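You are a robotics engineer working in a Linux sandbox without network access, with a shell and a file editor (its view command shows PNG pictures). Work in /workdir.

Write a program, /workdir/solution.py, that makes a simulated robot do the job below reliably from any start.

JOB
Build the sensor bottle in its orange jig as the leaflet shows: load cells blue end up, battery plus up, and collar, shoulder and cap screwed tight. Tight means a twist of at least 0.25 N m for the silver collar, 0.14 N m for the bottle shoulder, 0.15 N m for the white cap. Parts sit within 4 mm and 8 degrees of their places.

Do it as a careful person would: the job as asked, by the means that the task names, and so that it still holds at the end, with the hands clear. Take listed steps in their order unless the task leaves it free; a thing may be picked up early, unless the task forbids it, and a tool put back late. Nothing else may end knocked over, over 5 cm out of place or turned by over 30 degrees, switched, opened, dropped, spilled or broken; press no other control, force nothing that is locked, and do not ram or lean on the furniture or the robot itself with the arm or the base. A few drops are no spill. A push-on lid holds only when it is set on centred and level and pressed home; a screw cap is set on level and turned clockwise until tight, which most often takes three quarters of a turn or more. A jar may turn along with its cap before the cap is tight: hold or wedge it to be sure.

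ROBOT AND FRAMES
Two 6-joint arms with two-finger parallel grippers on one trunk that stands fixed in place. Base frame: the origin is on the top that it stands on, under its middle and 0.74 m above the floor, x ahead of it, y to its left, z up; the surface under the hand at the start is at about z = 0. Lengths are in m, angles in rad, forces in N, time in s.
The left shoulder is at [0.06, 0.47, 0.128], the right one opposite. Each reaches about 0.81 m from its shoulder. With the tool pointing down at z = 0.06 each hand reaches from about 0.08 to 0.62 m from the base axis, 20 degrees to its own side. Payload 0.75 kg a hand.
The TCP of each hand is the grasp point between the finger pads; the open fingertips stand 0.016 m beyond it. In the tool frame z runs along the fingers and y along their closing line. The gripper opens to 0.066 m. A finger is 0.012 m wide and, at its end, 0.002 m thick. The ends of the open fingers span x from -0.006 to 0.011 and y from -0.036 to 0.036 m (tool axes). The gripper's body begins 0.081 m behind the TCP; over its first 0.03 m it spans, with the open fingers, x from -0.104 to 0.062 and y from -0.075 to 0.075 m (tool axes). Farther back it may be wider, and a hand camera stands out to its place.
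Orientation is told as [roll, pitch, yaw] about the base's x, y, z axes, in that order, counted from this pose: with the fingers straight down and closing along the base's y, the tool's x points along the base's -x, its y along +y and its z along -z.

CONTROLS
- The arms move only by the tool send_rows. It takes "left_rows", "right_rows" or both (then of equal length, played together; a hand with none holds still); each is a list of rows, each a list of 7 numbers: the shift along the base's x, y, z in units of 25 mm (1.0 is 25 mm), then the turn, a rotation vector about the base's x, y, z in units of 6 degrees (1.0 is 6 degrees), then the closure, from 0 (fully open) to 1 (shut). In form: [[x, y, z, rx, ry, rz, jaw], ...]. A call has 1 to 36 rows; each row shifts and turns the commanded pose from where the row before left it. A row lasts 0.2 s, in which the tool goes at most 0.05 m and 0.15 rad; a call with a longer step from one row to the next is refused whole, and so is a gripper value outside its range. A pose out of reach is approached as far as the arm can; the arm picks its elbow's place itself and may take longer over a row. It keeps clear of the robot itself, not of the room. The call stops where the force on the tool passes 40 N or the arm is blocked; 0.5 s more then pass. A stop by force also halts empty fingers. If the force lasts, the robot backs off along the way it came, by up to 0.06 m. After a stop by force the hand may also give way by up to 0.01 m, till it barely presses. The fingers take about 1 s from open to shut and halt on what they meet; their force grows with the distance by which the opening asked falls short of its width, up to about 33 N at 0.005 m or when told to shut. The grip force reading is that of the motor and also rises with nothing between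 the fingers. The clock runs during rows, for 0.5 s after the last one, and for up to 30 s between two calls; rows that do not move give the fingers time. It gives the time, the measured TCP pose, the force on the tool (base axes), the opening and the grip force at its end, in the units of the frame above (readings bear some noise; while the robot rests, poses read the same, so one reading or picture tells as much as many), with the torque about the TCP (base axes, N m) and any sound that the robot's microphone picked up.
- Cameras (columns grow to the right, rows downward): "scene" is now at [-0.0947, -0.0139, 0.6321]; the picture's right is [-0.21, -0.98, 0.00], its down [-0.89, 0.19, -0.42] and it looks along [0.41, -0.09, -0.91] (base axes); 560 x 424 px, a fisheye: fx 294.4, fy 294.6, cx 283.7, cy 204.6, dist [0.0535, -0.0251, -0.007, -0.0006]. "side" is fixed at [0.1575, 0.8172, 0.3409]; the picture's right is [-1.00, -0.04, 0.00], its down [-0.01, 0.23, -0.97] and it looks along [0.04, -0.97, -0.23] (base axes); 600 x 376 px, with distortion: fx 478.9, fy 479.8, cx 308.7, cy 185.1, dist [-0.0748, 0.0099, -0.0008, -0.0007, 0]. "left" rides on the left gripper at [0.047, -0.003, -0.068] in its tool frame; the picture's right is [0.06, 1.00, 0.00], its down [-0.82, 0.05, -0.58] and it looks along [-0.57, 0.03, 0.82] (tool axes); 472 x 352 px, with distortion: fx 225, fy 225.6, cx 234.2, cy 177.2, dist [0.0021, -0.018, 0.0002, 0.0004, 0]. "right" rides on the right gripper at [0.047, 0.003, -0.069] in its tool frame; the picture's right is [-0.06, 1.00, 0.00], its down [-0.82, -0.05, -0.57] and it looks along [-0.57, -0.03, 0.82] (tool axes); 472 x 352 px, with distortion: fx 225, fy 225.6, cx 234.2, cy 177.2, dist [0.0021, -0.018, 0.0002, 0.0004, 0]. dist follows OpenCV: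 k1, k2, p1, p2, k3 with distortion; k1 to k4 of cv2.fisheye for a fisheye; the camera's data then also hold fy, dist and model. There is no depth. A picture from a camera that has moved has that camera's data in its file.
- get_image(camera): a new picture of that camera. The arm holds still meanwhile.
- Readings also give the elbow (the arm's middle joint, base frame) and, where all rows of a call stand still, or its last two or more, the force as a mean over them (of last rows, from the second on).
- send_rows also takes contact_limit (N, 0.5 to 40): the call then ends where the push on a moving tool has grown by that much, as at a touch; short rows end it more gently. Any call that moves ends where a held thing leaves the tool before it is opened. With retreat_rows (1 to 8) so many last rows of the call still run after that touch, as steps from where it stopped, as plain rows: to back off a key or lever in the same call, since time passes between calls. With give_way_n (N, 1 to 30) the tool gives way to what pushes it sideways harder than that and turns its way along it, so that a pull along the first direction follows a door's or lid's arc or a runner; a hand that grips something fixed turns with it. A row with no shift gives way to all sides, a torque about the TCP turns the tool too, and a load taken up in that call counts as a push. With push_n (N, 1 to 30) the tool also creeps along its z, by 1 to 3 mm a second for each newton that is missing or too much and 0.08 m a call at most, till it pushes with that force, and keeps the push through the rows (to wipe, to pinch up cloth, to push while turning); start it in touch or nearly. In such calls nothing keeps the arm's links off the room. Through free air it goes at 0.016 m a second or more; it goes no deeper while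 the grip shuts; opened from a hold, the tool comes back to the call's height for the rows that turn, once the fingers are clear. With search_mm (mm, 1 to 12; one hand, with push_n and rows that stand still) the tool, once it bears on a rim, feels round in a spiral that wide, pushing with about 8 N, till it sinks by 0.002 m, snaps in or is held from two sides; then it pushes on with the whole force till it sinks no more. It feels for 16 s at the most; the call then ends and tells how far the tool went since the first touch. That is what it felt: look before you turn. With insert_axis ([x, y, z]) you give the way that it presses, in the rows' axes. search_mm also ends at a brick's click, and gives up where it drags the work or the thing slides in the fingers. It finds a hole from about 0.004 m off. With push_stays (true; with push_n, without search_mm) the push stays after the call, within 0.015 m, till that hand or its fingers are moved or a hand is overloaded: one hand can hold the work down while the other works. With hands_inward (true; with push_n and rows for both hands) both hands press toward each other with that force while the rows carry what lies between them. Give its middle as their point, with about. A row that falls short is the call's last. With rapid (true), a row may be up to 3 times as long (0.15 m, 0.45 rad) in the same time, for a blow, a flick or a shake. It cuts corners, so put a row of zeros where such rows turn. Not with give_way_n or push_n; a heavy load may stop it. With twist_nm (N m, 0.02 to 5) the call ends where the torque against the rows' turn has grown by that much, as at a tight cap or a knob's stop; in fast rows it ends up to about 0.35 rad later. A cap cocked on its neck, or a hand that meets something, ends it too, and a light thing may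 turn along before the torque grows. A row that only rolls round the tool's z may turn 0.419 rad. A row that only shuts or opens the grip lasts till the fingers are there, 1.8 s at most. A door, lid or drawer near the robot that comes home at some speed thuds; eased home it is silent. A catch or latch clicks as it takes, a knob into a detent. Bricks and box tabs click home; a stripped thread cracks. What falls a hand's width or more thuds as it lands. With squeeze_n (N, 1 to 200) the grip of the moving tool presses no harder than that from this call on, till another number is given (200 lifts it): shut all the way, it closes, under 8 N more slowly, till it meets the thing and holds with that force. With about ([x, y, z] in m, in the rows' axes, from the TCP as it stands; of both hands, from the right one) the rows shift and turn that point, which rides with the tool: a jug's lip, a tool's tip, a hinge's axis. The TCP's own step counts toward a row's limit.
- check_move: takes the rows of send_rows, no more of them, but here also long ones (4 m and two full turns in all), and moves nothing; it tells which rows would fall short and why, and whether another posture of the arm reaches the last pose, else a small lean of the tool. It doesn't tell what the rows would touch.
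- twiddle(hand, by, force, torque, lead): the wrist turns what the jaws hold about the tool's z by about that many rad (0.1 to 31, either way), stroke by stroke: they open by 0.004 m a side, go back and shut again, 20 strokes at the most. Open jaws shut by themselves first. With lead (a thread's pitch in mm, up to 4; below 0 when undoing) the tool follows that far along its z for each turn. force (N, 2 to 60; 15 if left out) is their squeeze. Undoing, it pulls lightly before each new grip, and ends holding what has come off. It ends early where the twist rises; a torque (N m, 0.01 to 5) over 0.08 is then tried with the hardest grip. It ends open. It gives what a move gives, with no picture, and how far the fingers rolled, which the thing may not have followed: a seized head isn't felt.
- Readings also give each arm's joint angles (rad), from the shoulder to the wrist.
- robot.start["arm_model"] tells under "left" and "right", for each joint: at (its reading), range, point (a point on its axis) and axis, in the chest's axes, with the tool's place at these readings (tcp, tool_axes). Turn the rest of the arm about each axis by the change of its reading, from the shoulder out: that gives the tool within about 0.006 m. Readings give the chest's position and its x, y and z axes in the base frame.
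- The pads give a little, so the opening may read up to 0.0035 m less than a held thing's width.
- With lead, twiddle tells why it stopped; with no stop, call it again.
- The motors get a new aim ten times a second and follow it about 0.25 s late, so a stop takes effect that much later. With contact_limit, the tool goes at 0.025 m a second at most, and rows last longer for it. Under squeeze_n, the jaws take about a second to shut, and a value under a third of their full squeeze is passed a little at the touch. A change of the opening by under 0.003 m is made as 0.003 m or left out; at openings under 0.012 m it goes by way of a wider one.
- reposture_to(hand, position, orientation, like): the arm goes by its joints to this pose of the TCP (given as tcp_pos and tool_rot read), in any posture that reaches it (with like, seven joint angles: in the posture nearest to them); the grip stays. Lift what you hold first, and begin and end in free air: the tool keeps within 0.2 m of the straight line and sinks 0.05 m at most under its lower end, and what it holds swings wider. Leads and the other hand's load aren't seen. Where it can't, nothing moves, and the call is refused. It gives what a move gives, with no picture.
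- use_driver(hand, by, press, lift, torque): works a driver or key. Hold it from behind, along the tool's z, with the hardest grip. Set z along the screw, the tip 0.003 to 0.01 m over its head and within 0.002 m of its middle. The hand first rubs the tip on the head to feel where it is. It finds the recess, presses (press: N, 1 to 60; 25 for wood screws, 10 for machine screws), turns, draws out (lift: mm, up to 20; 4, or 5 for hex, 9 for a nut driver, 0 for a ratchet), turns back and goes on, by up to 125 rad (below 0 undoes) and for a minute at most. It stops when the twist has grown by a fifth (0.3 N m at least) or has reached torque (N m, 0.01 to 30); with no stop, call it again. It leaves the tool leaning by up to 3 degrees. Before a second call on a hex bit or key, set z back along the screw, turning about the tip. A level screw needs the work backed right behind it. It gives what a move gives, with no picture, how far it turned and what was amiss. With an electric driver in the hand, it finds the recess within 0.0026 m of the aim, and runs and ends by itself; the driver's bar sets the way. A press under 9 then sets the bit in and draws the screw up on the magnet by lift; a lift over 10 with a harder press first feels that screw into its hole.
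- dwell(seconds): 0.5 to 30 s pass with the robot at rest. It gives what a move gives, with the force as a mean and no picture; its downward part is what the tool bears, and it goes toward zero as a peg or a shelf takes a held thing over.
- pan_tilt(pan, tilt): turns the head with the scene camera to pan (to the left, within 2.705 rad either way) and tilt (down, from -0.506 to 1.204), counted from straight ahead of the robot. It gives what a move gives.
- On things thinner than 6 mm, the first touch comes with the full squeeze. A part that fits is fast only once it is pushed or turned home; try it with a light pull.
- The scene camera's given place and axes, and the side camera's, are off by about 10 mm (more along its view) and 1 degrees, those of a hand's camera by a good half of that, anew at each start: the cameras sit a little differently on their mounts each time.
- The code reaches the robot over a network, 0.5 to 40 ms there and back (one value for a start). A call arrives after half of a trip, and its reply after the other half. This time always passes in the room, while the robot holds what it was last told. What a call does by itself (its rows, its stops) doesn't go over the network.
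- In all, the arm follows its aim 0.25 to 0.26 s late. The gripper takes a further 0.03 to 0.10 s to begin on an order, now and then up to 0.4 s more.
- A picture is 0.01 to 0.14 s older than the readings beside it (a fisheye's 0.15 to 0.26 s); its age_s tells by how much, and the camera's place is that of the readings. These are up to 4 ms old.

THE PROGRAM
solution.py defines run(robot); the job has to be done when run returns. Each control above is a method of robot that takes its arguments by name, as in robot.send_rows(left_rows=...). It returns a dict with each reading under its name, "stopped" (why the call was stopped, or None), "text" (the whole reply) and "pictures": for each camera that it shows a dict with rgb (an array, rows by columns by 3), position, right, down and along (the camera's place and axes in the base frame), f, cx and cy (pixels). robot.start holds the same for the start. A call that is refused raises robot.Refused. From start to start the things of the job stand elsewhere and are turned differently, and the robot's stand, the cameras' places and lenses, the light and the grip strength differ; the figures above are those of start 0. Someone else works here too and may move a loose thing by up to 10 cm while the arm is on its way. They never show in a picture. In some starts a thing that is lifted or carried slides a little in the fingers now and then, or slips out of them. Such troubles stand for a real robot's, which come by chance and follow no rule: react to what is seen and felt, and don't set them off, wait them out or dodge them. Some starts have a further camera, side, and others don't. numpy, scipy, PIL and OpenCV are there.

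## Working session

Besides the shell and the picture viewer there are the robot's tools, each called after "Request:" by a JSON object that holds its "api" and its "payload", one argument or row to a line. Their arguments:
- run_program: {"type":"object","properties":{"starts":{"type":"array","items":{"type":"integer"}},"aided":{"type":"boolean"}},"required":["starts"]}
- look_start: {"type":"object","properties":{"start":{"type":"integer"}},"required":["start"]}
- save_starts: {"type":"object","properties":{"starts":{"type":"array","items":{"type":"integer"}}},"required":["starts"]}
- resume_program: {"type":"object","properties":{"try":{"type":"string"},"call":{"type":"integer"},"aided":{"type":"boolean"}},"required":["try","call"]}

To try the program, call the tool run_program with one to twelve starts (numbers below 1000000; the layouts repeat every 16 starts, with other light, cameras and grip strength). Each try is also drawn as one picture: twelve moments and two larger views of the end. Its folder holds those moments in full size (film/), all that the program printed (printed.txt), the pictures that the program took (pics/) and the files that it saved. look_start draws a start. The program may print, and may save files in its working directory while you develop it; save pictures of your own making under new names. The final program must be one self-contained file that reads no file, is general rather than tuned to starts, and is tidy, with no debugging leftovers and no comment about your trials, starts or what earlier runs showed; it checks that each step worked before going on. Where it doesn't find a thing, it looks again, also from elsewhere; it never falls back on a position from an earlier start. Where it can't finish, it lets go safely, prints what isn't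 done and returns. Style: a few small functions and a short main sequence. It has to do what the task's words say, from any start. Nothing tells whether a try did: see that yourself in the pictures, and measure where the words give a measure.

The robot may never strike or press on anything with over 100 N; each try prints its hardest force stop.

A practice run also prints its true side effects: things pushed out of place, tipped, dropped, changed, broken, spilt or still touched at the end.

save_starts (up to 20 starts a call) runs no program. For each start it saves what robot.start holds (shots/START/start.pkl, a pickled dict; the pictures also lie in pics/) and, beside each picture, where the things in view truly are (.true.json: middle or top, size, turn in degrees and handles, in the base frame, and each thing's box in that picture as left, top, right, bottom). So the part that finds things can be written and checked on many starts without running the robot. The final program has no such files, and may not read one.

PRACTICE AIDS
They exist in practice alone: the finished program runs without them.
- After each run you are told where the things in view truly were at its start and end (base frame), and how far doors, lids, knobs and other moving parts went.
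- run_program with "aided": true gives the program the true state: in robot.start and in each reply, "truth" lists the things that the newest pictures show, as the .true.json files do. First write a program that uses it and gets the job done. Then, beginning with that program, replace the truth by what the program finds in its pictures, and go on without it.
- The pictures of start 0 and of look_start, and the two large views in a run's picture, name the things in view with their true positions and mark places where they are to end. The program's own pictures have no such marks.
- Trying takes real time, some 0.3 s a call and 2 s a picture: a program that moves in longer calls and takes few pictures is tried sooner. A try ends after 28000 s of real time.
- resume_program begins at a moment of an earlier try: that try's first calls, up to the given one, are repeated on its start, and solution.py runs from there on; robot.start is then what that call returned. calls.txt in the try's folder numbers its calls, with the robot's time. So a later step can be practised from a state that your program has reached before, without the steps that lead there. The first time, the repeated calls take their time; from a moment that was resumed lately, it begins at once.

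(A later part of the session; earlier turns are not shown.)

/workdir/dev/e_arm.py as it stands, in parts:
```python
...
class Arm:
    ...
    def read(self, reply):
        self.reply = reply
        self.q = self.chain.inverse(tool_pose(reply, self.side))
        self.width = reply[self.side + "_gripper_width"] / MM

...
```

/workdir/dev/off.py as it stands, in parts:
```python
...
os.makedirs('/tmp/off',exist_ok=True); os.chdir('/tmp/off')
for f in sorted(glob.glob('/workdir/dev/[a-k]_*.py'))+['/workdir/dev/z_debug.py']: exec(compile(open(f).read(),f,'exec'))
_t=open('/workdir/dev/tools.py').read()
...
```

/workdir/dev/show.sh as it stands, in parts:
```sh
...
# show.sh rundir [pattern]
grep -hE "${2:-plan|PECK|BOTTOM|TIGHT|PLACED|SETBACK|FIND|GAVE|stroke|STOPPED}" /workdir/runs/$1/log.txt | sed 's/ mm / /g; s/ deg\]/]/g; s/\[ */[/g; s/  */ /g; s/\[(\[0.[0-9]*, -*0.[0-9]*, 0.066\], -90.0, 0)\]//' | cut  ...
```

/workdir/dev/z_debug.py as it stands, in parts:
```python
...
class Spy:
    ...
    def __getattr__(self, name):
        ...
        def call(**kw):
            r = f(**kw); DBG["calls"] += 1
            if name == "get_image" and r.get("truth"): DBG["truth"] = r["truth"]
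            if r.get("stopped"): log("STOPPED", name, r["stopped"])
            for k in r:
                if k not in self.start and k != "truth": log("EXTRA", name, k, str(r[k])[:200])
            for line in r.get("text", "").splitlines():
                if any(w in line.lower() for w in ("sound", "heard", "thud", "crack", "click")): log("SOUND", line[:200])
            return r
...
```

```bash
cd /workdir && for s in 40 32; do echo "== $s"; grep "SETBACK\|STOPPED\|SOUND\|EXTRA\|GAVE\|plan\|TIGHT" runs/042_start$s/log.txt | cut -c1-170; grep -c PECK runs/042_start$s/log.txt; grep stroke runs/042_start$s/log.txt | sed 's/\] \[.*//' | rev | cut -c1-30 | rev | tr '\n' '|'; done
```

```text
== 40
   1 EXTRA send_rows left joints allow a turn about the tool's z of [2.967, -2.967]
   2 EXTRA send_rows right joints allow a turn about the tool's z of [2.967, -2.967]
   4 EXTRA dwell left_mean force [0.74, -0.91, -0.88]
   4 EXTRA dwell right_mean force [-2.08, 0.58, -1.62]
   5 EXTRA get_image taken 
   6 EXTRA send_rows left joints allow a turn about the tool's z of [3.142, -2.793]
   7 EXTRA get_image taken 
   8 EXTRA send_rows left joints allow a turn about the tool's z of [1.222, -4.887]
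   9 EXTRA get_image taken 
  10 EXTRA send_rows left joints allow a turn about the tool's z of [4.887, -1.047]
  11 EXTRA get_image taken 
  12 EXTRA send_rows left joints allow a turn about the tool's z of [4.363, -1.745]
  13 EXTRA get_image taken 
  14 EXTRA send_rows left joints allow a turn about the tool's z of [1.745, -4.189]
  15 EXTRA get_image taken 
  16 EXTRA send_rows left joints allow a turn about the tool's z of [2.967, -2.967]
  17 EXTRA send_rows right joints allow a turn about the tool's z of [2.967, -2.967]
  18 EXTRA get_image taken 
  19 EXTRA send_rows right joints allow a turn about the tool's z of [0.524, -5.411]
  20 EXTRA get_image taken 
  21 EXTRA send_rows right joints allow a turn about the tool's z of [4.014, -1.92]
  22 EXTRA send_rows right joints allow a turn about the tool's z of [5.411, -0.524]
  23 EXTRA get_image taken 
  24 EXTRA send_rows right joints allow a turn about the tool's z of [1.222, -4.712]
  25 EXTRA send_rows right joints allow a turn about the tool's z of [1.047, -4.887]
  26 EXTRA get_image taken 
  27 EXTRA send_rows right joints allow a turn about the tool's z of [5.061, -1.047]
  28 EXTRA get_image taken 
  29 EXTRA send_rows right joints allow a turn about the tool's z of [2.967, -2.967]
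  29 plan weight 0.32 right w14 t10 -> direct
  30 EXTRA send_rows left_mean force [0.88, 0.15, 0.06]
  30 EXTRA send_rows right_mean force [-2.71, -0.29, -2.29]
  30 EXTRA send_rows right joints allow a turn about the tool's z of [2.967, -2.967]
  31 EXTRA send_rows right joints allow a turn about the tool's z of [3.142, -2.967]
  32 EXTRA get_image taken 
  33 EXTRA send_rows right joints allow a turn about the tool's z of [3.142, -2.967]
  34 EXTRA send_rows right joints allow a turn about the tool's z of [3.142, -2.967]
  35 EXTRA get_image taken 
  36 EXTRA send_rows right joints allow a turn about the tool's z of [3.142, -2.967]
  37 EXTRA send_rows right joints allow a turn about the tool's z of [3.142, -2.967]
  38 EXTRA send_rows right joints allow a turn about the tool's z of [3.142, -2.967]
  39 EXTRA send_rows right joints allow a turn about the tool's z of [3.142, -2.967]
  40 EXTRA send_rows right joints allow a turn about the tool's z of [3.142, -2.967]
  41 EXTRA send_rows right joints allow a turn about the tool's z of [3.142, -2.967]
  42 EXTRA send_rows right joints allow a turn about the tool's z of [3.142, -2.967]
  43 EXTRA send_rows left_mean force [0.74, -0.01, -0.17]
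  43 EXTRA send_rows right_mean force [-0.48, -0.75, 3.19]
  43 EXTRA send_rows right joints allow a turn about the tool's z of [3.142, -2.967]
  44 EXTRA send_rows right joints allow a turn about the tool's z of [3.142, -2.967]
  45 EXTRA send_rows right joints allow a turn about the tool's z of [3.142, -2.967]
  46 EXTRA send_rows right joints allow a turn about the tool's z of [3.142, -2.967]
  47 EXTRA send_rows right joints allow a turn about the tool's z of [3.316, -2.618]
  48 EXTRA get_image taken 
  49 EXTRA send_rows right joints allow a turn about the tool's z of [3.316, -2.618]
  50 EXTRA get_image taken 
  51 EXTRA send_rows right joints allow a turn about the tool's z of [3.316, -2.618]
  52 EXTRA send_rows right joints allow a turn about the tool's z of [3.316, -2.618]
  53 EXTRA send_rows right joints allow a turn about the tool's z of [3.316, -2.618]
  54 EXTRA send_rows right joints allow a turn about the tool's z of [3.316, -2.618]
  55 EXTRA send_rows right joints allow a turn about the tool's z of [3.316, -2.618]
  56 EXTRA send_rows right joints allow a turn about the tool's z of [3.316, -2.618]
  57 EXTRA send_rows right joints allow a turn about the tool's z of [3.316, -2.618]
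  58 EXTRA send_rows right joints allow a turn about the tool's z of [3.316, -2.618]
  59 EXTRA send_rows right joints allow a turn about the tool's z of [3.316, -2.618]
  60 EXTRA send_rows right joints allow a turn about the tool's z of [3.316, -2.618]
  61 EXTRA send_rows right joints allow a turn about the tool's z of [3.316, -2.618]
  62 EXTRA send_rows right joints allow a turn about the tool's z of [3.316, -2.618]
  63 EXTRA send_rows right joints allow a turn about the tool's z of [3.316, -2.618]
  64 EXTRA send_rows right joints allow a turn about the tool's z of [3.316, -2.618]
  65 EXTRA send_rows right joints allow a turn about the tool's z of [3.316, -2.618]
  66 EXTRA send_rows right joints allow a turn about the tool's z of [3.316, -2.618]
  67 EXTRA send_rows right joints allow a turn about the tool's z of [3.316, -2.618]
  68 EXTRA send_rows right joints allow a turn about the tool's z of [3.316, -2.618]
  69 EXTRA send_rows right joints allow a turn about the tool's z of [3.316, -2.618]
  70 EXTRA send_rows right joints allow a turn about the tool's z of [3.316, -2.618]
  71 EXTRA send_rows right joints allow a turn about the tool's z of [3.316, -2.618]
  72 EXTRA get_image taken 
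  73 EXTRA send_rows right joints allow a turn about the tool's z of [3.316, -2.618]
  74 EXTRA send_rows right joints allow a turn about the tool's z of [3.316, -2.618]
  75 EXTRA send_rows right joints allow a turn about the tool's z of [3.316, -2.618]
  76 EXTRA send_rows right joints allow a turn about the tool's z of [3.316, -2.618]
  77 EXTRA send_rows left_mean force [0.45, 0.22, 0.03]
  77 EXTRA send_rows right_mean force [0.01, 0.49, -0.53]
  77 EXTRA send_rows right joints allow a turn about the tool's z of [3.316, -2.618]
  78 EXTRA send_rows right joints allow a turn about the tool's z of [3.316, -2.618]
  79 EXTRA send_rows right joints allow a turn about the tool's z of [3.316, -2.793]
  80 EXTRA get_image taken 
  80 plan cell 3.22 left w12 t22 -> [287 -70] up
  81 EXTRA send_rows right joints allow a turn about the tool's z of [2.967, -2.967]
  82 EXTRA send_rows left_mean force [0.39, -0.19, 0.45]
  82 EXTRA send_rows right_mean force [4.9, 0.8, 3.34]
  82 EXTRA send_rows left joints allow a turn about the tool's z of [2.967, -2.967]
  83 EXTRA send_rows left joints allow a turn about the tool's z of [4.363, -1.571]
  84 EXTRA get_image taken 
  85 EXTRA send_rows left joints allow a turn about the tool's z of [4.538, -1.571]
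  86 EXTRA get_image taken 
  87 EXTRA send_rows left joints allow a turn about the tool's z of [4.538, -1.571]
  88 EXTRA send_rows left joints allow a turn about the tool's z of [4.363, -1.571]
  89 EXTRA send_rows left joints allow a turn about the tool's z of [4.363, -1.571]
  90 EXTRA send_rows left joints allow a turn about the tool's z of [4.363, -1.571]
  91 EXTRA send_rows left joints allow a turn about the tool's z of [4.363, -1.571]
  92 EXTRA send_rows left joints allow a turn about the tool's z of [4.363, -1.571]
  93 EXTRA send_rows left joints allow a turn about the tool's z of [4.363, -1.571]
  94 EXTRA send_rows left_mean force [-0.92, 0.85, 2.8]
  94 EXTRA send_rows right_mean force [2.91, 0.51, 1.29]
  94 EXTRA send_rows left joints allow a turn about the tool's z of [4.363, -1.571]
  95 EXTRA send_rows left joints allow a turn about the tool's z of [4.363, -1.571]
  96 EXTRA send_rows left joints allow a turn about the tool's z of [4.363, -1.571]
  97 EXTRA send_rows left joints allow a turn about the tool's z of [4.363, -1.571]
  98 EXTRA get_image taken 
  99 EXTRA send_rows left joints allow a turn about the tool's z of [4.363, -1.745]
 100 EXTRA send_rows left joints allow a turn about the tool's z of [4.363, -1.745]
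 101 EXTRA send_rows left joints allow a turn about the tool's z of [4.363, -1.745]
 102 EXTRA send_rows left joints allow a turn about the tool's z of [4.363, -1.745]
 103 EXTRA get_image taken 
 104 EXTRA send_rows left joints allow a turn about the tool's z of [4.363, -1.745]
 105 EXTRA send_rows left joints allow a turn about the tool's z of [4.363, -1.745]
 106 EXTRA send_rows left joints allow a turn about the tool's z of [4.363, -1.745]
 107 EXTRA send_rows left joints allow a turn about the tool's z of [4.363, -1.745]
 108 EXTRA send_rows left joints allow a turn about the tool's z of [4.363, -1.745]
 109 EXTRA get_image taken 
 110 EXTRA send_rows left joints allow a turn about the tool's z of [4.363, -1.745]
 111 EXTRA send_rows left joints allow a turn about the tool's z of [4.363, -1.745]
 112 EXTRA send_rows left joints allow a turn about the tool's z of [4.363, -1.745]
 113 EXTRA send_rows left joints allow a turn about the tool's z of [4.363, -1.745]
 114 EXTRA send_rows left_mean force [0.46, -1.62, 0.57]
 114 EXTRA send_rows right_mean force [1.51, 0.53, 0.51]
 114 EXTRA send_rows left joints allow a turn about the tool's z of [4.363, -1.745]
 115 EXTRA send_rows left joints allow a turn about the tool's z of [4.189, -1.745]
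 116 EXTRA send_rows left joints allow a turn about the tool's z of [4.363, -1.571]
 117 EXTRA get_image taken 
 117 plan cell 0.89 right w12 t22 -> direct
 118 EXTRA send_rows left joints allow a turn about the tool's z of [2.967, -2.967]
 119 EXTRA send_rows left_mean force [5.17, -1.16, 3.33]
 119 EXTRA send_rows right_mean force [0.79, -0.96, -0.19]
 119 EXTRA send_rows right joints allow a turn about the tool's z of [2.967, -2.967]
 120 EXTRA send_rows right joints allow a turn about the tool's z of [1.571, -4.363]
 121 EXTRA get_image taken 
 122 EXTRA send_rows right joints allow a turn about the tool's z of [1.571, -4.363]
 123 EXTRA get_image taken 
 124 EXTRA send_rows right joints allow a turn about the tool's z of [1.571, -4.363]
 125 EXTRA send_rows right joints allow a turn about the tool's z of [1.571, -4.363]
 126 EXTRA send_rows right joints allow a turn about the tool's z of [1.571, -4.363]
 127 EXTRA send_rows right joints allow a turn about the tool's z of [1.571, -4.363]
 128 EXTRA send_rows right joints allow a turn about the tool's z of [1.571, -4.363]
 129 EXTRA send_rows right joints allow a turn about the tool's z of [1.571, -4.363]
 130 EXTRA send_rows left_mean force [2.85, -1.13, 1.55]
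 130 EXTRA send_rows right_mean force [-1.53, -2.62, 1.98]
 130 EXTRA send_rows right joints allow a turn about the tool's z of [1.571, -4.363]
 131 EXTRA send_rows right joints allow a turn about the tool's z of [1.571, -4.363]
 132 EXTRA send_rows right joints allow a turn about the tool's z of [1.571, -4.363]
 133 EXTRA send_rows right joints allow a turn about the tool's z of [1.571, -4.538]
 134 EXTRA send_rows right joints allow a turn about the tool's z of [3.84, -2.094]
 135 EXTRA get_image taken 
 136 EXTRA send_rows right joints allow a turn about the tool's z of [3.84, -2.094]
 137 EXTRA get_image taken 
 138 EXTRA send_rows right joints allow a turn about the tool's z of [3.84, -2.094]
 139 EXTRA send_rows right joints allow a turn about the tool's z of [3.84, -2.094]
 140 EXTRA send_rows right joints allow a turn about the tool's z of [3.84, -2.094]
 141 EXTRA send_rows right joints allow a turn about the tool's z of [3.84, -2.094]
 142 EXTRA send_rows right joints allow a turn about the tool's z of [3.84, -2.094]
 143 EXTRA send_rows right joints allow a turn about the tool's z of [3.84, -2.094]
 144 EXTRA send_rows right joints allow a turn about the tool's z of [3.84, -2.094]
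 145 EXTRA send_rows right joints allow a turn about the tool's z of [3.84, -2.094]
 146 EXTRA send_rows right joints allow a turn about the tool's z of [3.84, -2.094]
 147 EXTRA send_rows right joints allow a turn about the tool's z of [3.84, -2.094]
 148 EXTRA send_rows right joints allow a turn about the tool's z of [3.84, -2.094]
 149 EXTRA send_rows right joints allow a turn about the tool's z of [3.84, -2.094]
 150 EXTRA send_rows right joints allow a turn about the tool's z of [3.84, -2.094]
 151 EXTRA send_rows right joints allow a turn about the tool's z of [3.84, -2.094]
 152 EXTRA send_rows right joints allow a turn about the tool's z of [3.84, -2.094]
 153 EXTRA get_image taken 
 154 EXTRA send_rows right joints allow a turn about the tool's z of [3.84, -2.094]
 155 EXTRA send_rows right joints allow a turn about the tool's z of [3.84, -2.094]
 156 EXTRA send_rows right joints allow a turn about the tool's z of [3.84, -2.094]
 157 EXTRA send_rows right joints allow a turn about the tool's z of [3.84, -2.094]
 158 EXTRA send_rows left_mean force [1.23, -0.36, 0.41]
 158 EXTRA send_rows right_mean force [-0.01, 1.02, 0.52]
 158 EXTRA send_rows right joints allow a turn about the tool's z of [3.84, -2.094]
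 159 EXTRA send_rows right joints allow a turn about the tool's z of [3.84, -2.094]
 160 EXTRA send_rows right joints allow a turn about the tool's z of [3.84, -2.094]
 161 EXTRA get_image taken 
 161 plan cell 0.82 left w12 t22 -> direct
 162 EXTRA send_rows right joints allow a turn about the tool's z of [2.967, -2.967]
 163 EXTRA send_rows left_mean force [0.77, -0.2, 0.04]
 163 EXTRA send_rows right_mean force [0.55, 0.46, -3.51]
 163 EXTRA send_rows left joints allow a turn about the tool's z of [2.967, -2.967]
 164 EXTRA send_rows left joints allow a turn about the tool's z of [4.363, -1.745]
 165 EXTRA get_image taken 
 166 EXTRA send_rows left joints allow a turn about the tool's z of [4.363, -1.745]
 167 EXTRA get_image taken 
 168 EXTRA send_rows left joints allow a turn about the tool's z of [4.363, -1.745]
 169 EXTRA send_rows left joints allow a turn about the tool's z of [4.363, -1.745]
 170 EXTRA send_rows left joints allow a turn about the tool's z of [4.363, -1.745]
 171 EXTRA send_rows left joints allow a turn about the tool's z of [4.363, -1.745]
 172 EXTRA send_rows left joints allow a turn about the tool's z of [4.363, -1.745]
 173 EXTRA send_rows left joints allow a turn about the tool's z of [4.363, -1.745]
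 174 EXTRA send_rows left joints allow a turn about the tool's z of [4.363, -1.745]
 175 EXTRA send_rows left joints allow a turn about the tool's z of [4.363, -1.745]
 176 EXTRA send_rows left_mean force [0.1, -0.9, 3.25]
 176 EXTRA send_rows right_mean force [1.07, 0.39, -1.54]
 176 EXTRA send_rows left joints allow a turn about the tool's z of [4.363, -1.745]
 177 EXTRA send_rows left joints allow a turn about the tool's z of [4.189, -1.745]
 178 EXTRA send_rows left joints allow a turn about the tool's z of [4.189, -1.745]
 179 EXTRA send_rows left joints allow a turn about the tool's z of [4.363, -1.571]
 180 EXTRA get_image taken 
 181 EXTRA send_rows left joints allow a turn about the tool's z of [4.189, -1.745]
 182 EXTRA get_image taken 
 183 EXTRA send_rows left joints allow a turn about the tool's z of [4.189, -1.745]
< truncated lines 211-2957 >
...793, -3.142]
1210 EXTRA get_image taken 
1211 EXTRA send_rows right joints allow a turn about the tool's z of [2.793, -3.142]
1212 EXTRA get_image taken 
1213 EXTRA send_rows right joints allow a turn about the tool's z of [2.793, -3.142]
1214 EXTRA send_rows right joints allow a turn about the tool's z of [2.793, -3.142]
1215 EXTRA send_rows right joints allow a turn about the tool's z of [2.793, -3.142]
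1216 EXTRA send_rows right joints allow a turn about the tool's z of [2.793, -3.142]
1217 EXTRA send_rows right joints allow a turn about the tool's z of [2.793, -3.142]
1218 EXTRA send_rows right joints allow a turn about the tool's z of [2.793, -3.142]
1219 EXTRA send_rows right joints allow a turn about the tool's z of [2.793, -3.142]
1220 EXTRA send_rows right joints allow a turn about the tool's z of [2.793, -3.142]
1221 EXTRA send_rows right joints allow a turn about the tool's z of [2.793, -3.142]
1222 EXTRA send_rows right joints allow a turn about the tool's z of [2.793, -3.142]
1223 EXTRA send_rows right joints allow a turn about the tool's z of [2.793, -3.142]
1224 EXTRA send_rows right joints allow a turn about the tool's z of [2.793, -3.142]
1225 EXTRA send_rows right joints allow a turn about the tool's z of [2.793, -3.142]
1226 EXTRA send_rows right joints allow a turn about the tool's z of [2.793, -3.142]
1227 EXTRA get_image taken 
1228 EXTRA send_rows right joints allow a turn about the tool's z of [2.793, -3.142]
1229 EXTRA send_rows right joints allow a turn about the tool's z of [2.793, -3.142]
1230 EXTRA send_rows right joints allow a turn about the tool's z of [2.793, -3.142]
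1231 EXTRA send_rows right joints allow a turn about the tool's z of [2.793, -3.142]
1232 EXTRA send_rows left_mean force [-0.02, 0.2, 0.06]
1232 EXTRA send_rows right_mean force [1.59, 4.06, 4.47]
1232 EXTRA send_rows right joints allow a turn about the tool's z of [2.793, -3.142]
1233 EXTRA send_rows right joints allow a turn about the tool's z of [2.793, -3.142]
1234 EXTRA send_rows right joints allow a turn about the tool's z of [2.793, -3.142]
1235 EXTRA get_image taken 
1236 EXTRA send_rows left_mean force [0.02, 0.15, 0.16]
1236 EXTRA send_rows right_mean force [-5.54, -12.49, -6.63]
1236 EXTRA send_rows right joints allow a turn about the tool's z of [2.793, -3.142]
1237 EXTRA send_rows right joints allow a turn about the tool's z of [5.76, -0.349]
1238 EXTRA get_image taken 
1239 EXTRA send_rows right joints allow a turn about the tool's z of [5.76, -0.349]
1240 EXTRA send_rows right joints allow a turn about the tool's z of [5.76, -0.349]
1241 EXTRA send_rows right joints allow a turn about the tool's z of [5.76, -0.349]
1242 EXTRA send_rows right joints allow a turn about the tool's z of [5.76, -0.349]
1243 EXTRA send_rows right joints allow a turn about the tool's z of [5.76, -0.349]
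1244 EXTRA send_rows right joints allow a turn about the tool's z of [5.76, -0.349]
1245 EXTRA send_rows left_mean force [-0.06, 0.19, -0.04]
1245 EXTRA send_rows right_mean force [3.7, 8.6, 1.85]
1245 EXTRA send_rows right joints allow a turn about the tool's z of [5.76, -0.349]
1246 EXTRA send_rows right joints allow a turn about the tool's z of [5.585, -0.349]
1247 EXTRA send_rows right joints allow a turn about the tool's z of [5.585, -0.349]
1248 EXTRA send_rows right joints allow a turn about the tool's z of [5.411, -0.524]
1249 EXTRA send_rows right joints allow a turn about the tool's z of [5.236, -0.698]
1250 EXTRA send_rows right joints allow a turn about the tool's z of [5.061, -0.873]
1251 EXTRA send_rows right joints allow a turn about the tool's z of [4.887, -1.047]
1252 EXTRA send_rows right joints allow a turn about the tool's z of [4.712, -1.222]
1253 EXTRA send_rows right joints allow a turn about the tool's z of [4.538, -1.396]
1254 EXTRA send_rows right joints allow a turn about the tool's z of [4.538, -1.396]
1255 EXTRA send_rows right joints allow a turn about the tool's z of [4.363, -1.571]
1256 EXTRA send_rows right joints allow a turn about the tool's z of [4.189, -1.92]
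1257 EXTRA send_rows right joints allow a turn about the tool's z of [4.014, -2.094]
1258 EXTRA send_rows right joints allow a turn about the tool's z of [3.84, -2.269]
1259 EXTRA send_rows right joints allow a turn about the tool's z of [3.665, -2.443]
1260 EXTRA send_rows right joints allow a turn about the tool's z of [3.491, -2.618]
1261 EXTRA send_rows right joints allow a turn about the tool's z of [3.316, -2.618]
1262 EXTRA send_rows right joints allow a turn about the tool's z of [3.142, -2.967]
1263 EXTRA send_rows right joints allow a turn about the tool's z of [2.967, -3.142]
1264 EXTRA send_rows right joints allow a turn about the tool's z of [2.793, -3.316]
1265 EXTRA send_rows right joints allow a turn about the tool's z of [2.618, -3.491]
1266 EXTRA send_rows right joints allow a turn about the tool's z of [2.443, -3.665]
1267 EXTRA send_rows right joints allow a turn about the tool's z of [2.269, -3.84]
1268 EXTRA send_rows right joints allow a turn about the tool's z of [2.094, -4.014]
1269 EXTRA send_rows right joints allow a turn about the tool's z of [1.92, -4.189]
1270 EXTRA send_rows right joints allow a turn about the tool's z of [1.745, -4.363]
1271 EXTRA send_rows right joints allow a turn about the tool's z of [1.571, -4.538]
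1272 EXTRA send_rows right joints allow a turn about the tool's z of [1.396, -4.712]
1273 EXTRA send_rows right joints allow a turn about the tool's z of [1.222, -4.887]
1274 EXTRA send_rows right joints allow a turn about the tool's z of [1.047, -5.061]
1275 EXTRA send_rows right joints allow a turn about the tool's z of [0.873, -5.236]
1276 EXTRA send_rows right joints allow a turn about the tool's z of [0.698, -5.411]
1277 EXTRA send_rows right joints allow a turn about the tool's z of [0.524, -5.585]
1278 EXTRA send_rows right joints allow a turn about the tool's z of [0.349, -5.76]
1279 EXTRA send_rows right joints allow a turn about the tool's z of [0.175, -5.934]
1280 EXTRA send_rows right joints allow a turn about the tool's z of [0.175, -5.76]
1281 EXTRA send_rows left_mean force [0.08, 0.23, -0.08]
1281 EXTRA send_rows right_mean force [2.9, 7.04, 0.54]
1281 EXTRA send_rows right joints allow a turn about the tool's z of [0.175, -5.76]
1282 EXTRA send_rows right joints allow a turn about the tool's z of [0.175, -5.76]
1283 EXTRA send_rows right joints allow a turn about the tool's z of [3.665, -2.443]
1284 EXTRA send_rows right joints allow a turn about the tool's z of [5.76, -0.349]
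1285 EXTRA get_image taken 
1286 EXTRA send_rows right joints allow a turn about the tool's z of [5.76, -0.349]
1287 EXTRA send_rows right joints allow a turn about the tool's z of [5.76, -0.349]
1288 EXTRA send_rows right joints allow a turn about the tool's z of [5.76, -0.349]
1289 EXTRA send_rows right joints allow a turn about the tool's z of [5.76, -0.349]
1290 EXTRA send_rows right joints allow a turn about the tool's z of [5.76, -0.349]
1291 EXTRA send_rows right joints allow a turn about the tool's z of [5.76, -0.349]
1292 EXTRA send_rows right joints allow a turn about the tool's z of [5.76, -0.349]
1293 EXTRA send_rows right joints allow a turn about the tool's z of [5.76, -0.349]
1294 EXTRA send_rows right joints allow a turn about the tool's z of [5.76, -0.349]
1295 EXTRA send_rows right joints allow a turn about the tool's z of [5.76, -0.349]
1296 EXTRA send_rows right joints allow a turn about the tool's z of [5.76, -0.349]
1297 EXTRA send_rows right joints allow a turn about the tool's z of [5.76, -0.349]
1298 EXTRA send_rows right joints allow a turn about the tool's z of [5.76, -0.349]
1299 EXTRA send_rows right joints allow a turn about the tool's z of [5.76, -0.349]
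1300 EXTRA send_rows right joints allow a turn about the tool's z of [5.76, -0.349]
1301 EXTRA send_rows left_mean force [-0.06, 0.1, 0.12]
1301 EXTRA send_rows right_mean force [2.83, 6.28, 0.96]
1301 EXTRA send_rows right joints allow a turn about the tool's z of [5.76, -0.349]
1302 EXTRA send_rows right joints allow a turn about the tool's z of [5.585, -0.349]
1303 EXTRA send_rows right joints allow a turn about the tool's z of [5.585, -0.349]
1304 EXTRA send_rows right joints allow a turn about the tool's z of [5.411, -0.524]
1305 EXTRA send_rows right joints allow a turn about the tool's z of [5.236, -0.698]
1306 EXTRA send_rows right joints allow a turn about the tool's z of [5.061, -0.873]
1307 EXTRA send_rows right joints allow a turn about the tool's z of [4.887, -1.047]
1308 EXTRA send_rows right joints allow a turn about the tool's z of [4.712, -1.222]
1309 EXTRA send_rows right joints allow a turn about the tool's z of [4.538, -1.396]
1310 EXTRA send_rows right joints allow a turn about the tool's z of [4.363, -1.571]
1311 EXTRA send_rows right joints allow a turn about the tool's z of [4.189, -1.745]
1312 EXTRA send_rows right joints allow a turn about the tool's z of [4.014, -1.92]
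1313 EXTRA send_rows right joints allow a turn about the tool's z of [3.84, -2.094]
1314 EXTRA send_rows right joints allow a turn about the tool's z of [3.665, -2.269]
1315 EXTRA send_rows right joints allow a turn about the tool's z of [3.491, -2.443]
1316 EXTRA send_rows right joints allow a turn about the tool's z of [3.316, -2.618]
1317 EXTRA send_rows right joints allow a turn about the tool's z of [3.142, -2.793]
1318 EXTRA send_rows right joints allow a turn about the tool's z of [2.967, -2.967]
1319 EXTRA send_rows right joints allow a turn about the tool's z of [2.793, -3.142]
1320 EXTRA send_rows right joints allow a turn about the tool's z of [2.618, -3.316]
1321 EXTRA send_rows right joints allow a turn about the tool's z of [2.443, -3.491]
1322 EXTRA send_rows right joints allow a turn about the tool's z of [2.269, -3.665]
1323 EXTRA send_rows right joints allow a turn about the tool's z of [2.269, -3.84]
1324 EXTRA send_rows right joints allow a turn about the tool's z of [2.094, -4.014]
1325 EXTRA send_rows right joints allow a turn about the tool's z of [1.92, -4.189]
1326 EXTRA send_rows right joints allow a turn about the tool's z of [1.745, -4.363]
1327 EXTRA send_rows right joints allow a turn about the tool's z of [1.571, -4.538]
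1328 EXTRA send_rows right joints allow a turn about the tool's z of [1.396, -4.712]
1329 EXTRA send_rows right joints allow a turn about the tool's z of [1.222, -4.887]
1330 EXTRA send_rows right joints allow a turn about the tool's z of [1.047, -5.061]
1331 EXTRA send_rows right joints allow a turn about the tool's z of [0.873, -5.236]
1332 EXTRA send_rows right joints allow a turn about the tool's z of [0.698, -5.411]
1333 EXTRA send_rows right joints allow a turn about the tool's z of [0.524, -5.585]
1334 EXTRA send_rows right joints allow a turn about the tool's z of [0.349, -5.76]
1335 EXTRA send_rows right joints allow a turn about the tool's z of [0.175, -5.934]
1336 EXTRA send_rows right joints allow a turn about the tool's z of [0.175, -5.76]
1337 EXTRA send_rows right joints allow a turn about the tool's z of [0.175, -5.76]
1338 EXTRA send_rows right joints allow a turn about the tool's z of [0.175, -5.76]
1339 EXTRA send_rows right joints allow a turn about the tool's z of [0.175, -5.76]
1340 EXTRA send_rows left_mean force [-0.15, 0.14, -0.31]
1340 EXTRA send_rows right_mean force [-1.33, -2.4, -4.54]
1340 EXTRA send_rows right joints allow a turn about the tool's z of [0.175, -5.76]
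1341 EXTRA send_rows right joints allow a turn about the tool's z of [0.175, -5.76]
1342 EXTRA send_rows right joints allow a turn about the tool's z of [3.665, -2.443]
1343 EXTRA send_rows right joints allow a turn about the tool's z of [5.76, -0.349]
1344 EXTRA get_image taken 
1345 EXTRA send_rows right joints allow a turn about the tool's z of [5.76, -0.349]
1346 EXTRA send_rows right joints allow a turn about the tool's z of [5.76, -0.349]
1347 EXTRA send_rows right joints allow a turn about the tool's z of [5.76, -0.349]
1348 EXTRA send_rows right joints allow a turn about the tool's z of [5.76, -0.349]
1349 EXTRA send_rows right joints allow a turn about the tool's z of [5.76, -0.349]
1350 EXTRA send_rows right joints allow a turn about the tool's z of [5.76, -0.349]
1351 EXTRA send_rows right joints allow a turn about the tool's z of [5.76, -0.349]
1352 EXTRA send_rows right joints allow a turn about the tool's z of [5.76, -0.349]
1353 EXTRA send_rows left_mean force [-0.15, -0.22, -0.02]
1353 EXTRA send_rows right_mean force [4.65, 10.35, 2.25]
1353 EXTRA send_rows right joints allow a turn about the tool's z of [5.76, -0.349]
1354 EXTRA send_rows right joints allow a turn about the tool's z of [5.585, -0.349]
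1355 EXTRA send_rows right joints allow a turn about the tool's z of [5.585, -0.349]
1356 EXTRA send_rows right joints allow a turn about the tool's z of [5.411, -0.524]
1357 EXTRA send_rows right joints allow a turn about the tool's z of [5.236, -0.698]
1358 EXTRA send_rows right joints allow a turn about the tool's z of [5.061, -0.873]
1359 EXTRA send_rows right joints allow a turn about the tool's z of [4.887, -1.047]
1360 EXTRA send_rows right joints allow a turn about the tool's z of [4.712, -1.222]
1361 EXTRA send_rows right joints allow a turn about the tool's z of [4.538, -1.396]
1362 EXTRA send_rows right joints allow a turn about the tool's z of [4.363, -1.571]
1363 EXTRA send_rows right joints allow a turn about the tool's z of [4.189, -1.745]
1364 EXTRA send_rows right joints allow a turn about the tool's z of [4.014, -1.92]
1365 EXTRA send_rows right joints allow a turn about the tool's z of [3.84, -2.094]
1366 EXTRA send_rows right joints allow a turn about the tool's z of [3.665, -2.269]
1367 EXTRA send_rows right joints allow a turn about the tool's z of [3.491, -2.443]
1368 EXTRA send_rows right joints allow a turn about the tool's z of [3.316, -2.618]
1369 EXTRA send_rows right joints allow a turn about the tool's z of [3.316, -2.618]
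1370 EXTRA send_rows right joints allow a turn about the tool's z of [3.316, -2.618]
1371 EXTRA send_rows right joints allow a turn about the tool's z of [3.316, -2.618]
1372 EXTRA send_rows right joints allow a turn about the tool's z of [3.316, -2.618]
1373 EXTRA send_rows right joints allow a turn about the tool's z of [3.316, -2.618]
1374 EXTRA send_rows left_mean force [-0.02, -0.14, 0.0]
1374 EXTRA send_rows right_mean force [4.8, 11.86, 3.42]
1374 EXTRA send_rows right joints allow a turn about the tool's z of [3.316, -2.618]
1375 EXTRA send_rows right joints allow a turn about the tool's z of [3.316, -2.618]
1376 EXTRA get_image taken 
1376 TIGHT cap turns 2.15 [[-0.8 -0.4  2. ] mm [ 0.1  0.  -0. ] deg] [([0.255, -0.02, 0.198], -139.0, 0)] [([0.255, -0.02, 0.066], -91.0, 0)]
1377 EXTRA send_rows right joints allow a turn about the tool's z of [2.967, -2.967]
18bash: rev: command not found
bash: rev: command not found
bash: rev: command not found
bash: rev: command not found
```

```bash
cd /workdir && python - <<'E'
s=open('dev/z_debug.py').read()
s=s.replace('''if k not in self.start and k != "truth": log''','''if k not in self.start and k not in ("truth", "taken") and "mean force" not in k and "joints allow" not in k: log''')
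open('dev/z_debug.py','w').write(s)
E
for s in 35 40 46 32; do sed -i '/EXTRA.*\(joints allow\|mean force\|taken\)/d' runs/042_start$s/log.txt; done
for s in 35 46 40 32; do echo "== $s pecks $(grep -c PECK runs/042_start$s/log.txt)"; grep "SETBACK\|STOPPED\|SOUND\|EXTRA\|GAVE\|TIGHT" runs/042_start$s/log.txt | cut -c1-150 | head -12; done; grep "plan\|PECK" runs/042_start35/log.txt | cut -c1-130 | tail -32
```

```text
== 35 pecks 32
 818 SETBACK the pad does not go into its place [([0.332, -0.127, 0.087], -6.0, 1)]
 823 GAVE UP the pad is lost
== 46 pecks 8
 432 SETBACK the pad is not in its place [([0.155, 0.006, 0.072], 90.0, 0)]
 435 GAVE UP the pad is lost
== 40 pecks 19
 770 TIGHT collar turns 3.05 [[ 0.3 -0.2 -0.7] mm [ 0.4 -0.5  0.1] deg] [([0.305, -0.07, 0.131], 67.0, 0)] [([0.305, -0.07, 0.066], -91.0, 0)]
1173 TIGHT shoulder turns 2.05 [[-0.3 -0.1  0.3] mm [-0.   0.1  0. ] deg] [([0.305, -0.07, 0.163], -2.0, 0)] [([0.305, -0.07, 0.066], -91.0, 0)]
1418 TIGHT cap turns 2.03 [[ 0.3 -0.5  2.3] mm [ 0.2 -0.   0.2] deg] [([0.305, -0.07, 0.198], -157.0, 0)] [([0.305, -0.07, 0.066], -91.0, 0)]
== 32 pecks 18
 734 TIGHT collar turns 3.10 [[-0.3 -0.2 -0.6] mm [-0.7 -0.6 -1.1] deg] [([0.255, -0.02, 0.131], -23.0, 0)] [([0.255, -0.02, 0.066], -91.0, 0)]
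1139 TIGHT shoulder turns 1.99 [[-0.6  0.2  1. ] mm [-0.1 -0.  -1.2] deg] [([0.255, -0.02, 0.163], 148.0, 0)] [([0.255, -0.02, 0.066], -91.0, 0)]
1376 TIGHT cap turns 2.15 [[-0.8 -0.4  2. ] mm [ 0.1  0.  -0. ] deg] [([0.255, -0.02, 0.198], -139.0, 0)] [([0.255, -0.02, 0.066], -91.0, 0)]
 180 PECK cell height 15.7 [[ 1.  -1.1 15.7] mm [-0.8 -0.2  0.3] deg] [5.8, -9.4, 7.4]
 196 PECK cell height 14.7 [[ 1.3  0.4 14.7] mm [-0.7 -0.3  0.1] deg] [-0.3, -0.4, 3.3]
 215 PECK cell height 15.4 [[ 0.6 -2.2 15.3] mm [-0.7 -0.3  0.2] deg] [7.5, -11.3, 7.2]
 231 PECK cell height 15.8 [[ 0.7 -3.4 15.8] mm [-0.7 -0.  -0.1] deg] [4.8, -6.2, 11.9]
 246 PECK cell height 14.7 [[ 0.6  1.1 14.7] mm [-0.5 -0.1  0.3] deg] [3.5, -4.4, 11.6]
 258 PECK cell height 14.5 [[ 1.  -0.7 14.5] mm [-0.5 -0.2 -0.2] deg] [-4.2, 8.3, 5.2]
 282 PECK cell height 13.9 [[ 1.3  0.6 13.9] mm [-0.6 -0.1  0. ] deg] [-2.3, 4.5, 6.3]
 307 PECK cell height 13.7 [[ 0.6 -0.5 13.7] mm [-0.7 -0.3  0. ] deg] [5.7, -7.7, 11.2]
 326 PECK cell height 6.2 [[ 1.1 -1.   6.2] mm [-1.  -0.1  0.3] deg] [5.5, -12.6, 7.9]
 336 plan cell 0.80 right w12 t-12 -> direct
 378 PECK cell height 6.4 [[-0.7 -0.9  6.4] mm [ 0.1 -0.2  0.2] deg] [-0.4, -2.1, 2.5]
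 387 plan cell 0.69 right w12 t22 -> direct
 431 PECK cell height 5.8 [[0.  0.7 5.8] mm [ 0.4 -0.5 -0.2] deg] [1.1, 1.4, 2.6]
 441 plan cell 0.66 left w12 t22 -> direct
 473 PECK cell height 6.5 [[ 0.2 -0.6  6.5] mm [-0.2  0.2  0.2] deg] [5.6, -11.9, 8.0]
 483 plan cell 0.49 right w12 t-4 -> direct
 512 PECK cell height 6.4 [[ 0.6 -0.   6.4] mm [ 0.2 -0.2 -0.3] deg] [3.2, 2.6, 2.2]
 521 plan pad 2.40 left w8 t40 -> direct
 567 PECK pad height 20.5 [[-0.1  0.2 20.5] mm [-1.6 -0.8  0. ] deg] [-4.1, 7.7, 2.9]
 582 PECK pad height 20.5 [[ 0.7  2.3 20.5] mm [-1.5 -0.7  0.2] deg] [-4.3, 6.9, 5.7]
 597 PECK pad height 19.7 [[-0.1 -0.4 19.7] mm [-1.1 -1.  -0.2] deg] [-3.0, 7.4, 4.1]
 624 PECK pad height 19.5 [[ 0.7  0.2 19.5] mm [-2.  -1.3  0.2] deg] [6.7, -9.0, 8.0]
 642 PECK pad height 19.6 [[-1.7  1.6 19.6] mm [-1.4 -0.3  0.4] deg] [-4.2, 8.2, 6.1]
 658 PECK pad height 20.7 [[ 0.4  0.3 20.7] mm [-1.5 -0.7  0.1] deg] [-4.2, 7.5, 6.0]
 672 PECK pad height 20.3 [[ 0.5 -0.3 20.3] mm [-2.  -0.7  0.7] deg] [7.6, -9.4, 9.2]
 688 PECK pad height 20.1 [[-0.  -1.1 20.1] mm [-2.4 -0.8  1.1] deg] [7.7, -8.7, 9.8]
 716 PECK pad height 19.7 [[ 1.9  0.4 19.7] mm [-2.4 -1.   0.3] deg] [6.2, -9.6, 8.4]
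 733 PECK pad height 19.9 [[-2.   1.3 19.9] mm [-1.3 -0.4  0.4] deg] [-3.7, 7.1, 6.1]
 755 PECK pad height 18.8 [[ 0.6 -1.6 18.8] mm [-2.6 -1.1  0.6] deg] [6.6, -10.7, 10.7]
 774 PECK pad height 19.1 [[ 0.3  0.9 19.1] mm [-2.  -0.5  1. ] deg] [5.4, -10.1, 9.0]
 792 PECK pad height 19.6 [[-1.9 -0.5 19.6] mm [-1.1 -0.9 -0.5] deg] [-0.7, 5.2, 6.8]
 818 PECK pad height 19.8 [[ 1.8 -2.  19.8] mm [-2.  -0.9 -0.1] deg] [5.6, -10.9, 10.8]
```

```bash
cd /workdir && grep -v "   step" runs/042_start35/log.txt | awk '$1>=80 && $1<=200' | cut -c1-220 | head -24; echo; grep -v "   step" runs/042_start35/log.txt | awk '$1>=521 && $1<=585' | cut -c1-220; awk '$1>=556 && $1<=568' runs/042_start35/log.txt | grep step | cut -c1-100; ls runs/042_start35/ov | awk -F. '$1+0>=521 && $1+0<=600' | tr '\n' ' '; cat dev/mont.py
```

```text
  86 spot weight [[-1.  -1.4  0.1] mm [-0.8  1.3  0.2] deg] 0.88/20
  86 PLACED weight [[-1.  -1.4  0.1] mm [-0.8  1.3  0.2] deg] [([0.304, -0.12, 0.082], -66.0, 0)] [([0.305, -0.12, 0.066], -90.0, 0)]
  86 === checkpoint weight real 102 s
  86 plan cell 2.96 left w12 t22 -> [ 304 -103] up
  90 spot cell [[ 5.7  8.5 -0.2] mm [-0.6 -5.3 -0.9] deg] 0.92/73
  93 spot cell [[3.6 0.9 0.5] mm [-0.1 -2.3 -1. ] deg] 0.86/78
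  99 lowered 0.70 [[-0.2 -0.5 -0.7] mm [ 0.2 -0.2  0. ] deg]
 100 gripped 10.90
 104 line_up frame [[-0.4  0.7 -0.1] mm [ 0.1 -0.1  0.2] deg] cell [[2.3 5.3 0.6] mm [5.7 0.3 0.6] deg] 0.83/189 0.91/103
 107 line_up frame [[-0.4 -1.9  1.8] mm [ 0.6 -0.5 -0. ] deg] cell [[-0.1  0.1 -0. ] mm [ 0.3  0.  -0. ] deg] 0.72/252 0.74/99
 125 mouth [[ 0.9 -0.6 16.8] mm [-1.4 -0.3  0.5] deg]
 127 PECK cell height 15.8 [[ 1.   2.3 15.8] mm [-0.6 -0.2  0.4] deg] [-5.4, 12.4, 7.8]
 132 line_up frame [[-0.4 -1.5  1.5] mm [ 0.7 -0.2  0. ] deg] cell [[ 0.   0.3 -0.6] mm [0.1 0.1 0.1] deg] 0.86/289 0.61/87
 133 mouth [[-0.1  3.4 16.2] mm [-0.2  0.6  0.1] deg]
 140 PECK cell height 17.3 [[ 1.3 -2.9 17.3] mm [-1.  -0.2  0.2] deg] [-4.9, 9.1, 11.2]
 145 line_up frame [[-0.3 -1.7  1.9] mm [ 1.3 -0.3  0.2] deg] cell [[ 0.3 -1.5 -0.5] mm [-1.5 -0.2 -0.1] deg] 0.85/313 0.46/73
 154 mouth [[ 1.3 -0.7 16.9] mm [-0.3 -0.4 -0.1] deg]
 156 PECK cell height 16.5 [[ 1.4 -1.  16.5] mm [-0.8 -0.6  0.2] deg] [0.3, 0.6, 4.5]
 159 line_up frame [[-0.4 -1.5  1.3] mm [ 0.7 -0.2  0.1] deg] cell [[ 0.1 -3.2  0.4] mm [-2.5 -0.2 -0.1] deg] 0.85/312 0.64/85
 166 mouth [[ 0.9 -0.7 16.8] mm [-0.2 -0.2  0.1] deg]
 168 PECK cell height 16.1 [[ 0.5  0.1 16.1] mm [-0.5 -0.2  0.2] deg] [-3.8, 10.4, 1.4]
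 170 line_up frame [[-0.7 -1.6  1.6] mm [ 0.6 -0.3  0.1] deg] cell [[ 0.1 -0.6 -0.1] mm [-0.4 -0.2 -0.1] deg] 0.84/297 0.73/86
 179 mouth [[ 0.6 -1.1 16.5] mm [-0.3 -0.2 -0. ] deg]
 180 PECK cell height 15.7 [[ 1.  -1.1 15.7] mm [-0.8 -0.2  0.3] deg] [5.8, -9.4, 7.4]

 521 spot cell [[ 1.8 -0.5 -0.3] mm [ 0.7 -1.4 -1.2] deg] 0.95/35
 521 PLACED cell [[ 1.8 -0.5 -0.3] mm [ 0.7 -1.4 -1.2] deg] [([0.321, -0.12, 0.058], -1.0, 0)] [([0.305, -0.12, 0.066], -90.0, 0)]
 521 === checkpoint cell real 443 s
 521 plan pad 2.40 left w8 t40 -> direct
 525 spot pad [[-4.4 10.5  1.9] mm [-1.7 -0.6 -0.4] deg] 0.81/122
 527 spot pad [[-1.2 -6.6  2. ] mm [-1.1  0.3  4.8] deg] 0.59/114
 538 lowered -1.28 [[-0.1  0.3  1.3] mm [ 0.7  0.4 -0.2] deg]
 539 gripped 6.30
 544 line_up frame [[-0.3 -3.6  1. ] mm [ 0.1 -0.5  0. ] deg] pad [[ 1.3 -5.6 -0.2] mm [-3.5  0.8  2.4] deg] 0.61/55 0.42/134
 549 line_up frame [[-0.8 -0.8  1. ] mm [ 0.  -0.  -0.1] deg] pad [[ 0.6  0.  -0. ] mm [-0.  -0.3  0.1] deg] 0.30/71 0.43/133
 566 mouth [[ 0.3 -0.5 20.3] mm [-2.4 -1.1  0.7] deg]
 567 PECK pad height 20.5 [[-0.1  0.2 20.5] mm [-1.6 -0.8  0. ] deg] [-4.1, 7.7, 2.9]
 570 line_up frame [[-0.5 -0.6  0.7] mm [-0.1 -0.1  0.1] deg] pad [[-0.  -0.4  0. ] mm [-0.3 -0.  -0.1] deg] 0.44/87 0.40/122
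 581 mouth [[ 0.4 -1.  20.7] mm [-2.4 -0.5  0.6] deg]
 582 PECK pad height 20.5 [[ 0.7  2.3 20.5] mm [-1.5 -0.7  0.2] deg] [-4.3, 6.9, 5.7]
 584 line_up frame [[-1.9 -1.3  0.9] mm [0.  0.3 0.1] deg] pad [[-0.3  1.7 -0.5] mm [ 1.   0.2 -0.5] deg] 0.48/73 0.50/148
 556    step h 4.4 drop 1.6 sunk 0.1 pressing -5.0 fz 2.4
 557    step h 4.4 drop 1.5 sunk -0.0 pressing -3.5 fz 3.5
 558    step h 4.2 drop 1.5 sunk 0.2 pressing -2.2 fz 2.8
 559    step h 4.3 drop 1.5 sunk -0.1 pressing -0.7 fz 3.5
 560    step h 4.2 drop 1.5 sunk 0.1 pressing 0.7 fz 5.4
 561    step h 4.2 drop 1.5 sunk -0.0 pressing 2.2 fz 5.6
 562    step h 4.1 drop 1.5 sunk 0.1 pressing 3.5 fz 5.3
 563    step h 3.9 drop 1.4 sunk 0.2 pressing 4.8 fz 6.7
 564    step h 3.8 drop 1.4 sunk 0.1 pressing 6.0 fz 6.8
 565    step h 3.8 drop 1.3 sunk 0.1 pressing 7.3 fz 7.4
 566    step h 3.8 drop 1.3 sunk -0.0 pressing 8.6 fz 7.0
 567    step h 15.5 drop 5.4 sunk -0.2 pressing 12.9 fz 2.9
0521.jpg 0525.jpg 0527.jpg 0544.jpg 0549.jpg 0570.jpg 0584.jpg import sys,cv2,numpy as np
# usage: mont.py out cols scale rot files...
out,cols,sc,rot=sys.argv[1],int(sys.argv[2]),float(sys.argv[3]),int(sys.argv[4])
ims=[]
for f in sys.argv[5:]:
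    im=cv2.imread(f)
    if rot: im=im[::-1,::-1].copy()
    im=cv2.resize(im,None,fx=sc,fy=sc,interpolation=cv2.INTER_CUBIC if sc>1 else cv2.INTER_AREA)
    cv2.putText(im,f.split('/')[-1][:-4],(4,14),0,0.45,(0,255,255),1)
    ims.append(im)
H=max(i.shape[0] for i in ims);W=max(i.shape[1] for i in ims)
rows=-(-len(ims)//cols)
M=np.zeros((rows*H,cols*W,3),np.uint8)
for k,i in enumerate(ims): M[k//cols*H:k//cols*H+i.shape[0],k%cols*W:k%cols*W+i.shape[1]]=i
cv2.imwrite(out,M)
```

```bash
cd /workdir && o=runs/042_start35/ov; python dev/mont.py /tmp/m.png 2 0.85 0 $o/0525.jpg $o/0527.jpg $o/0544.jpg $o/0549.jpg
```

```text
(no output)
```

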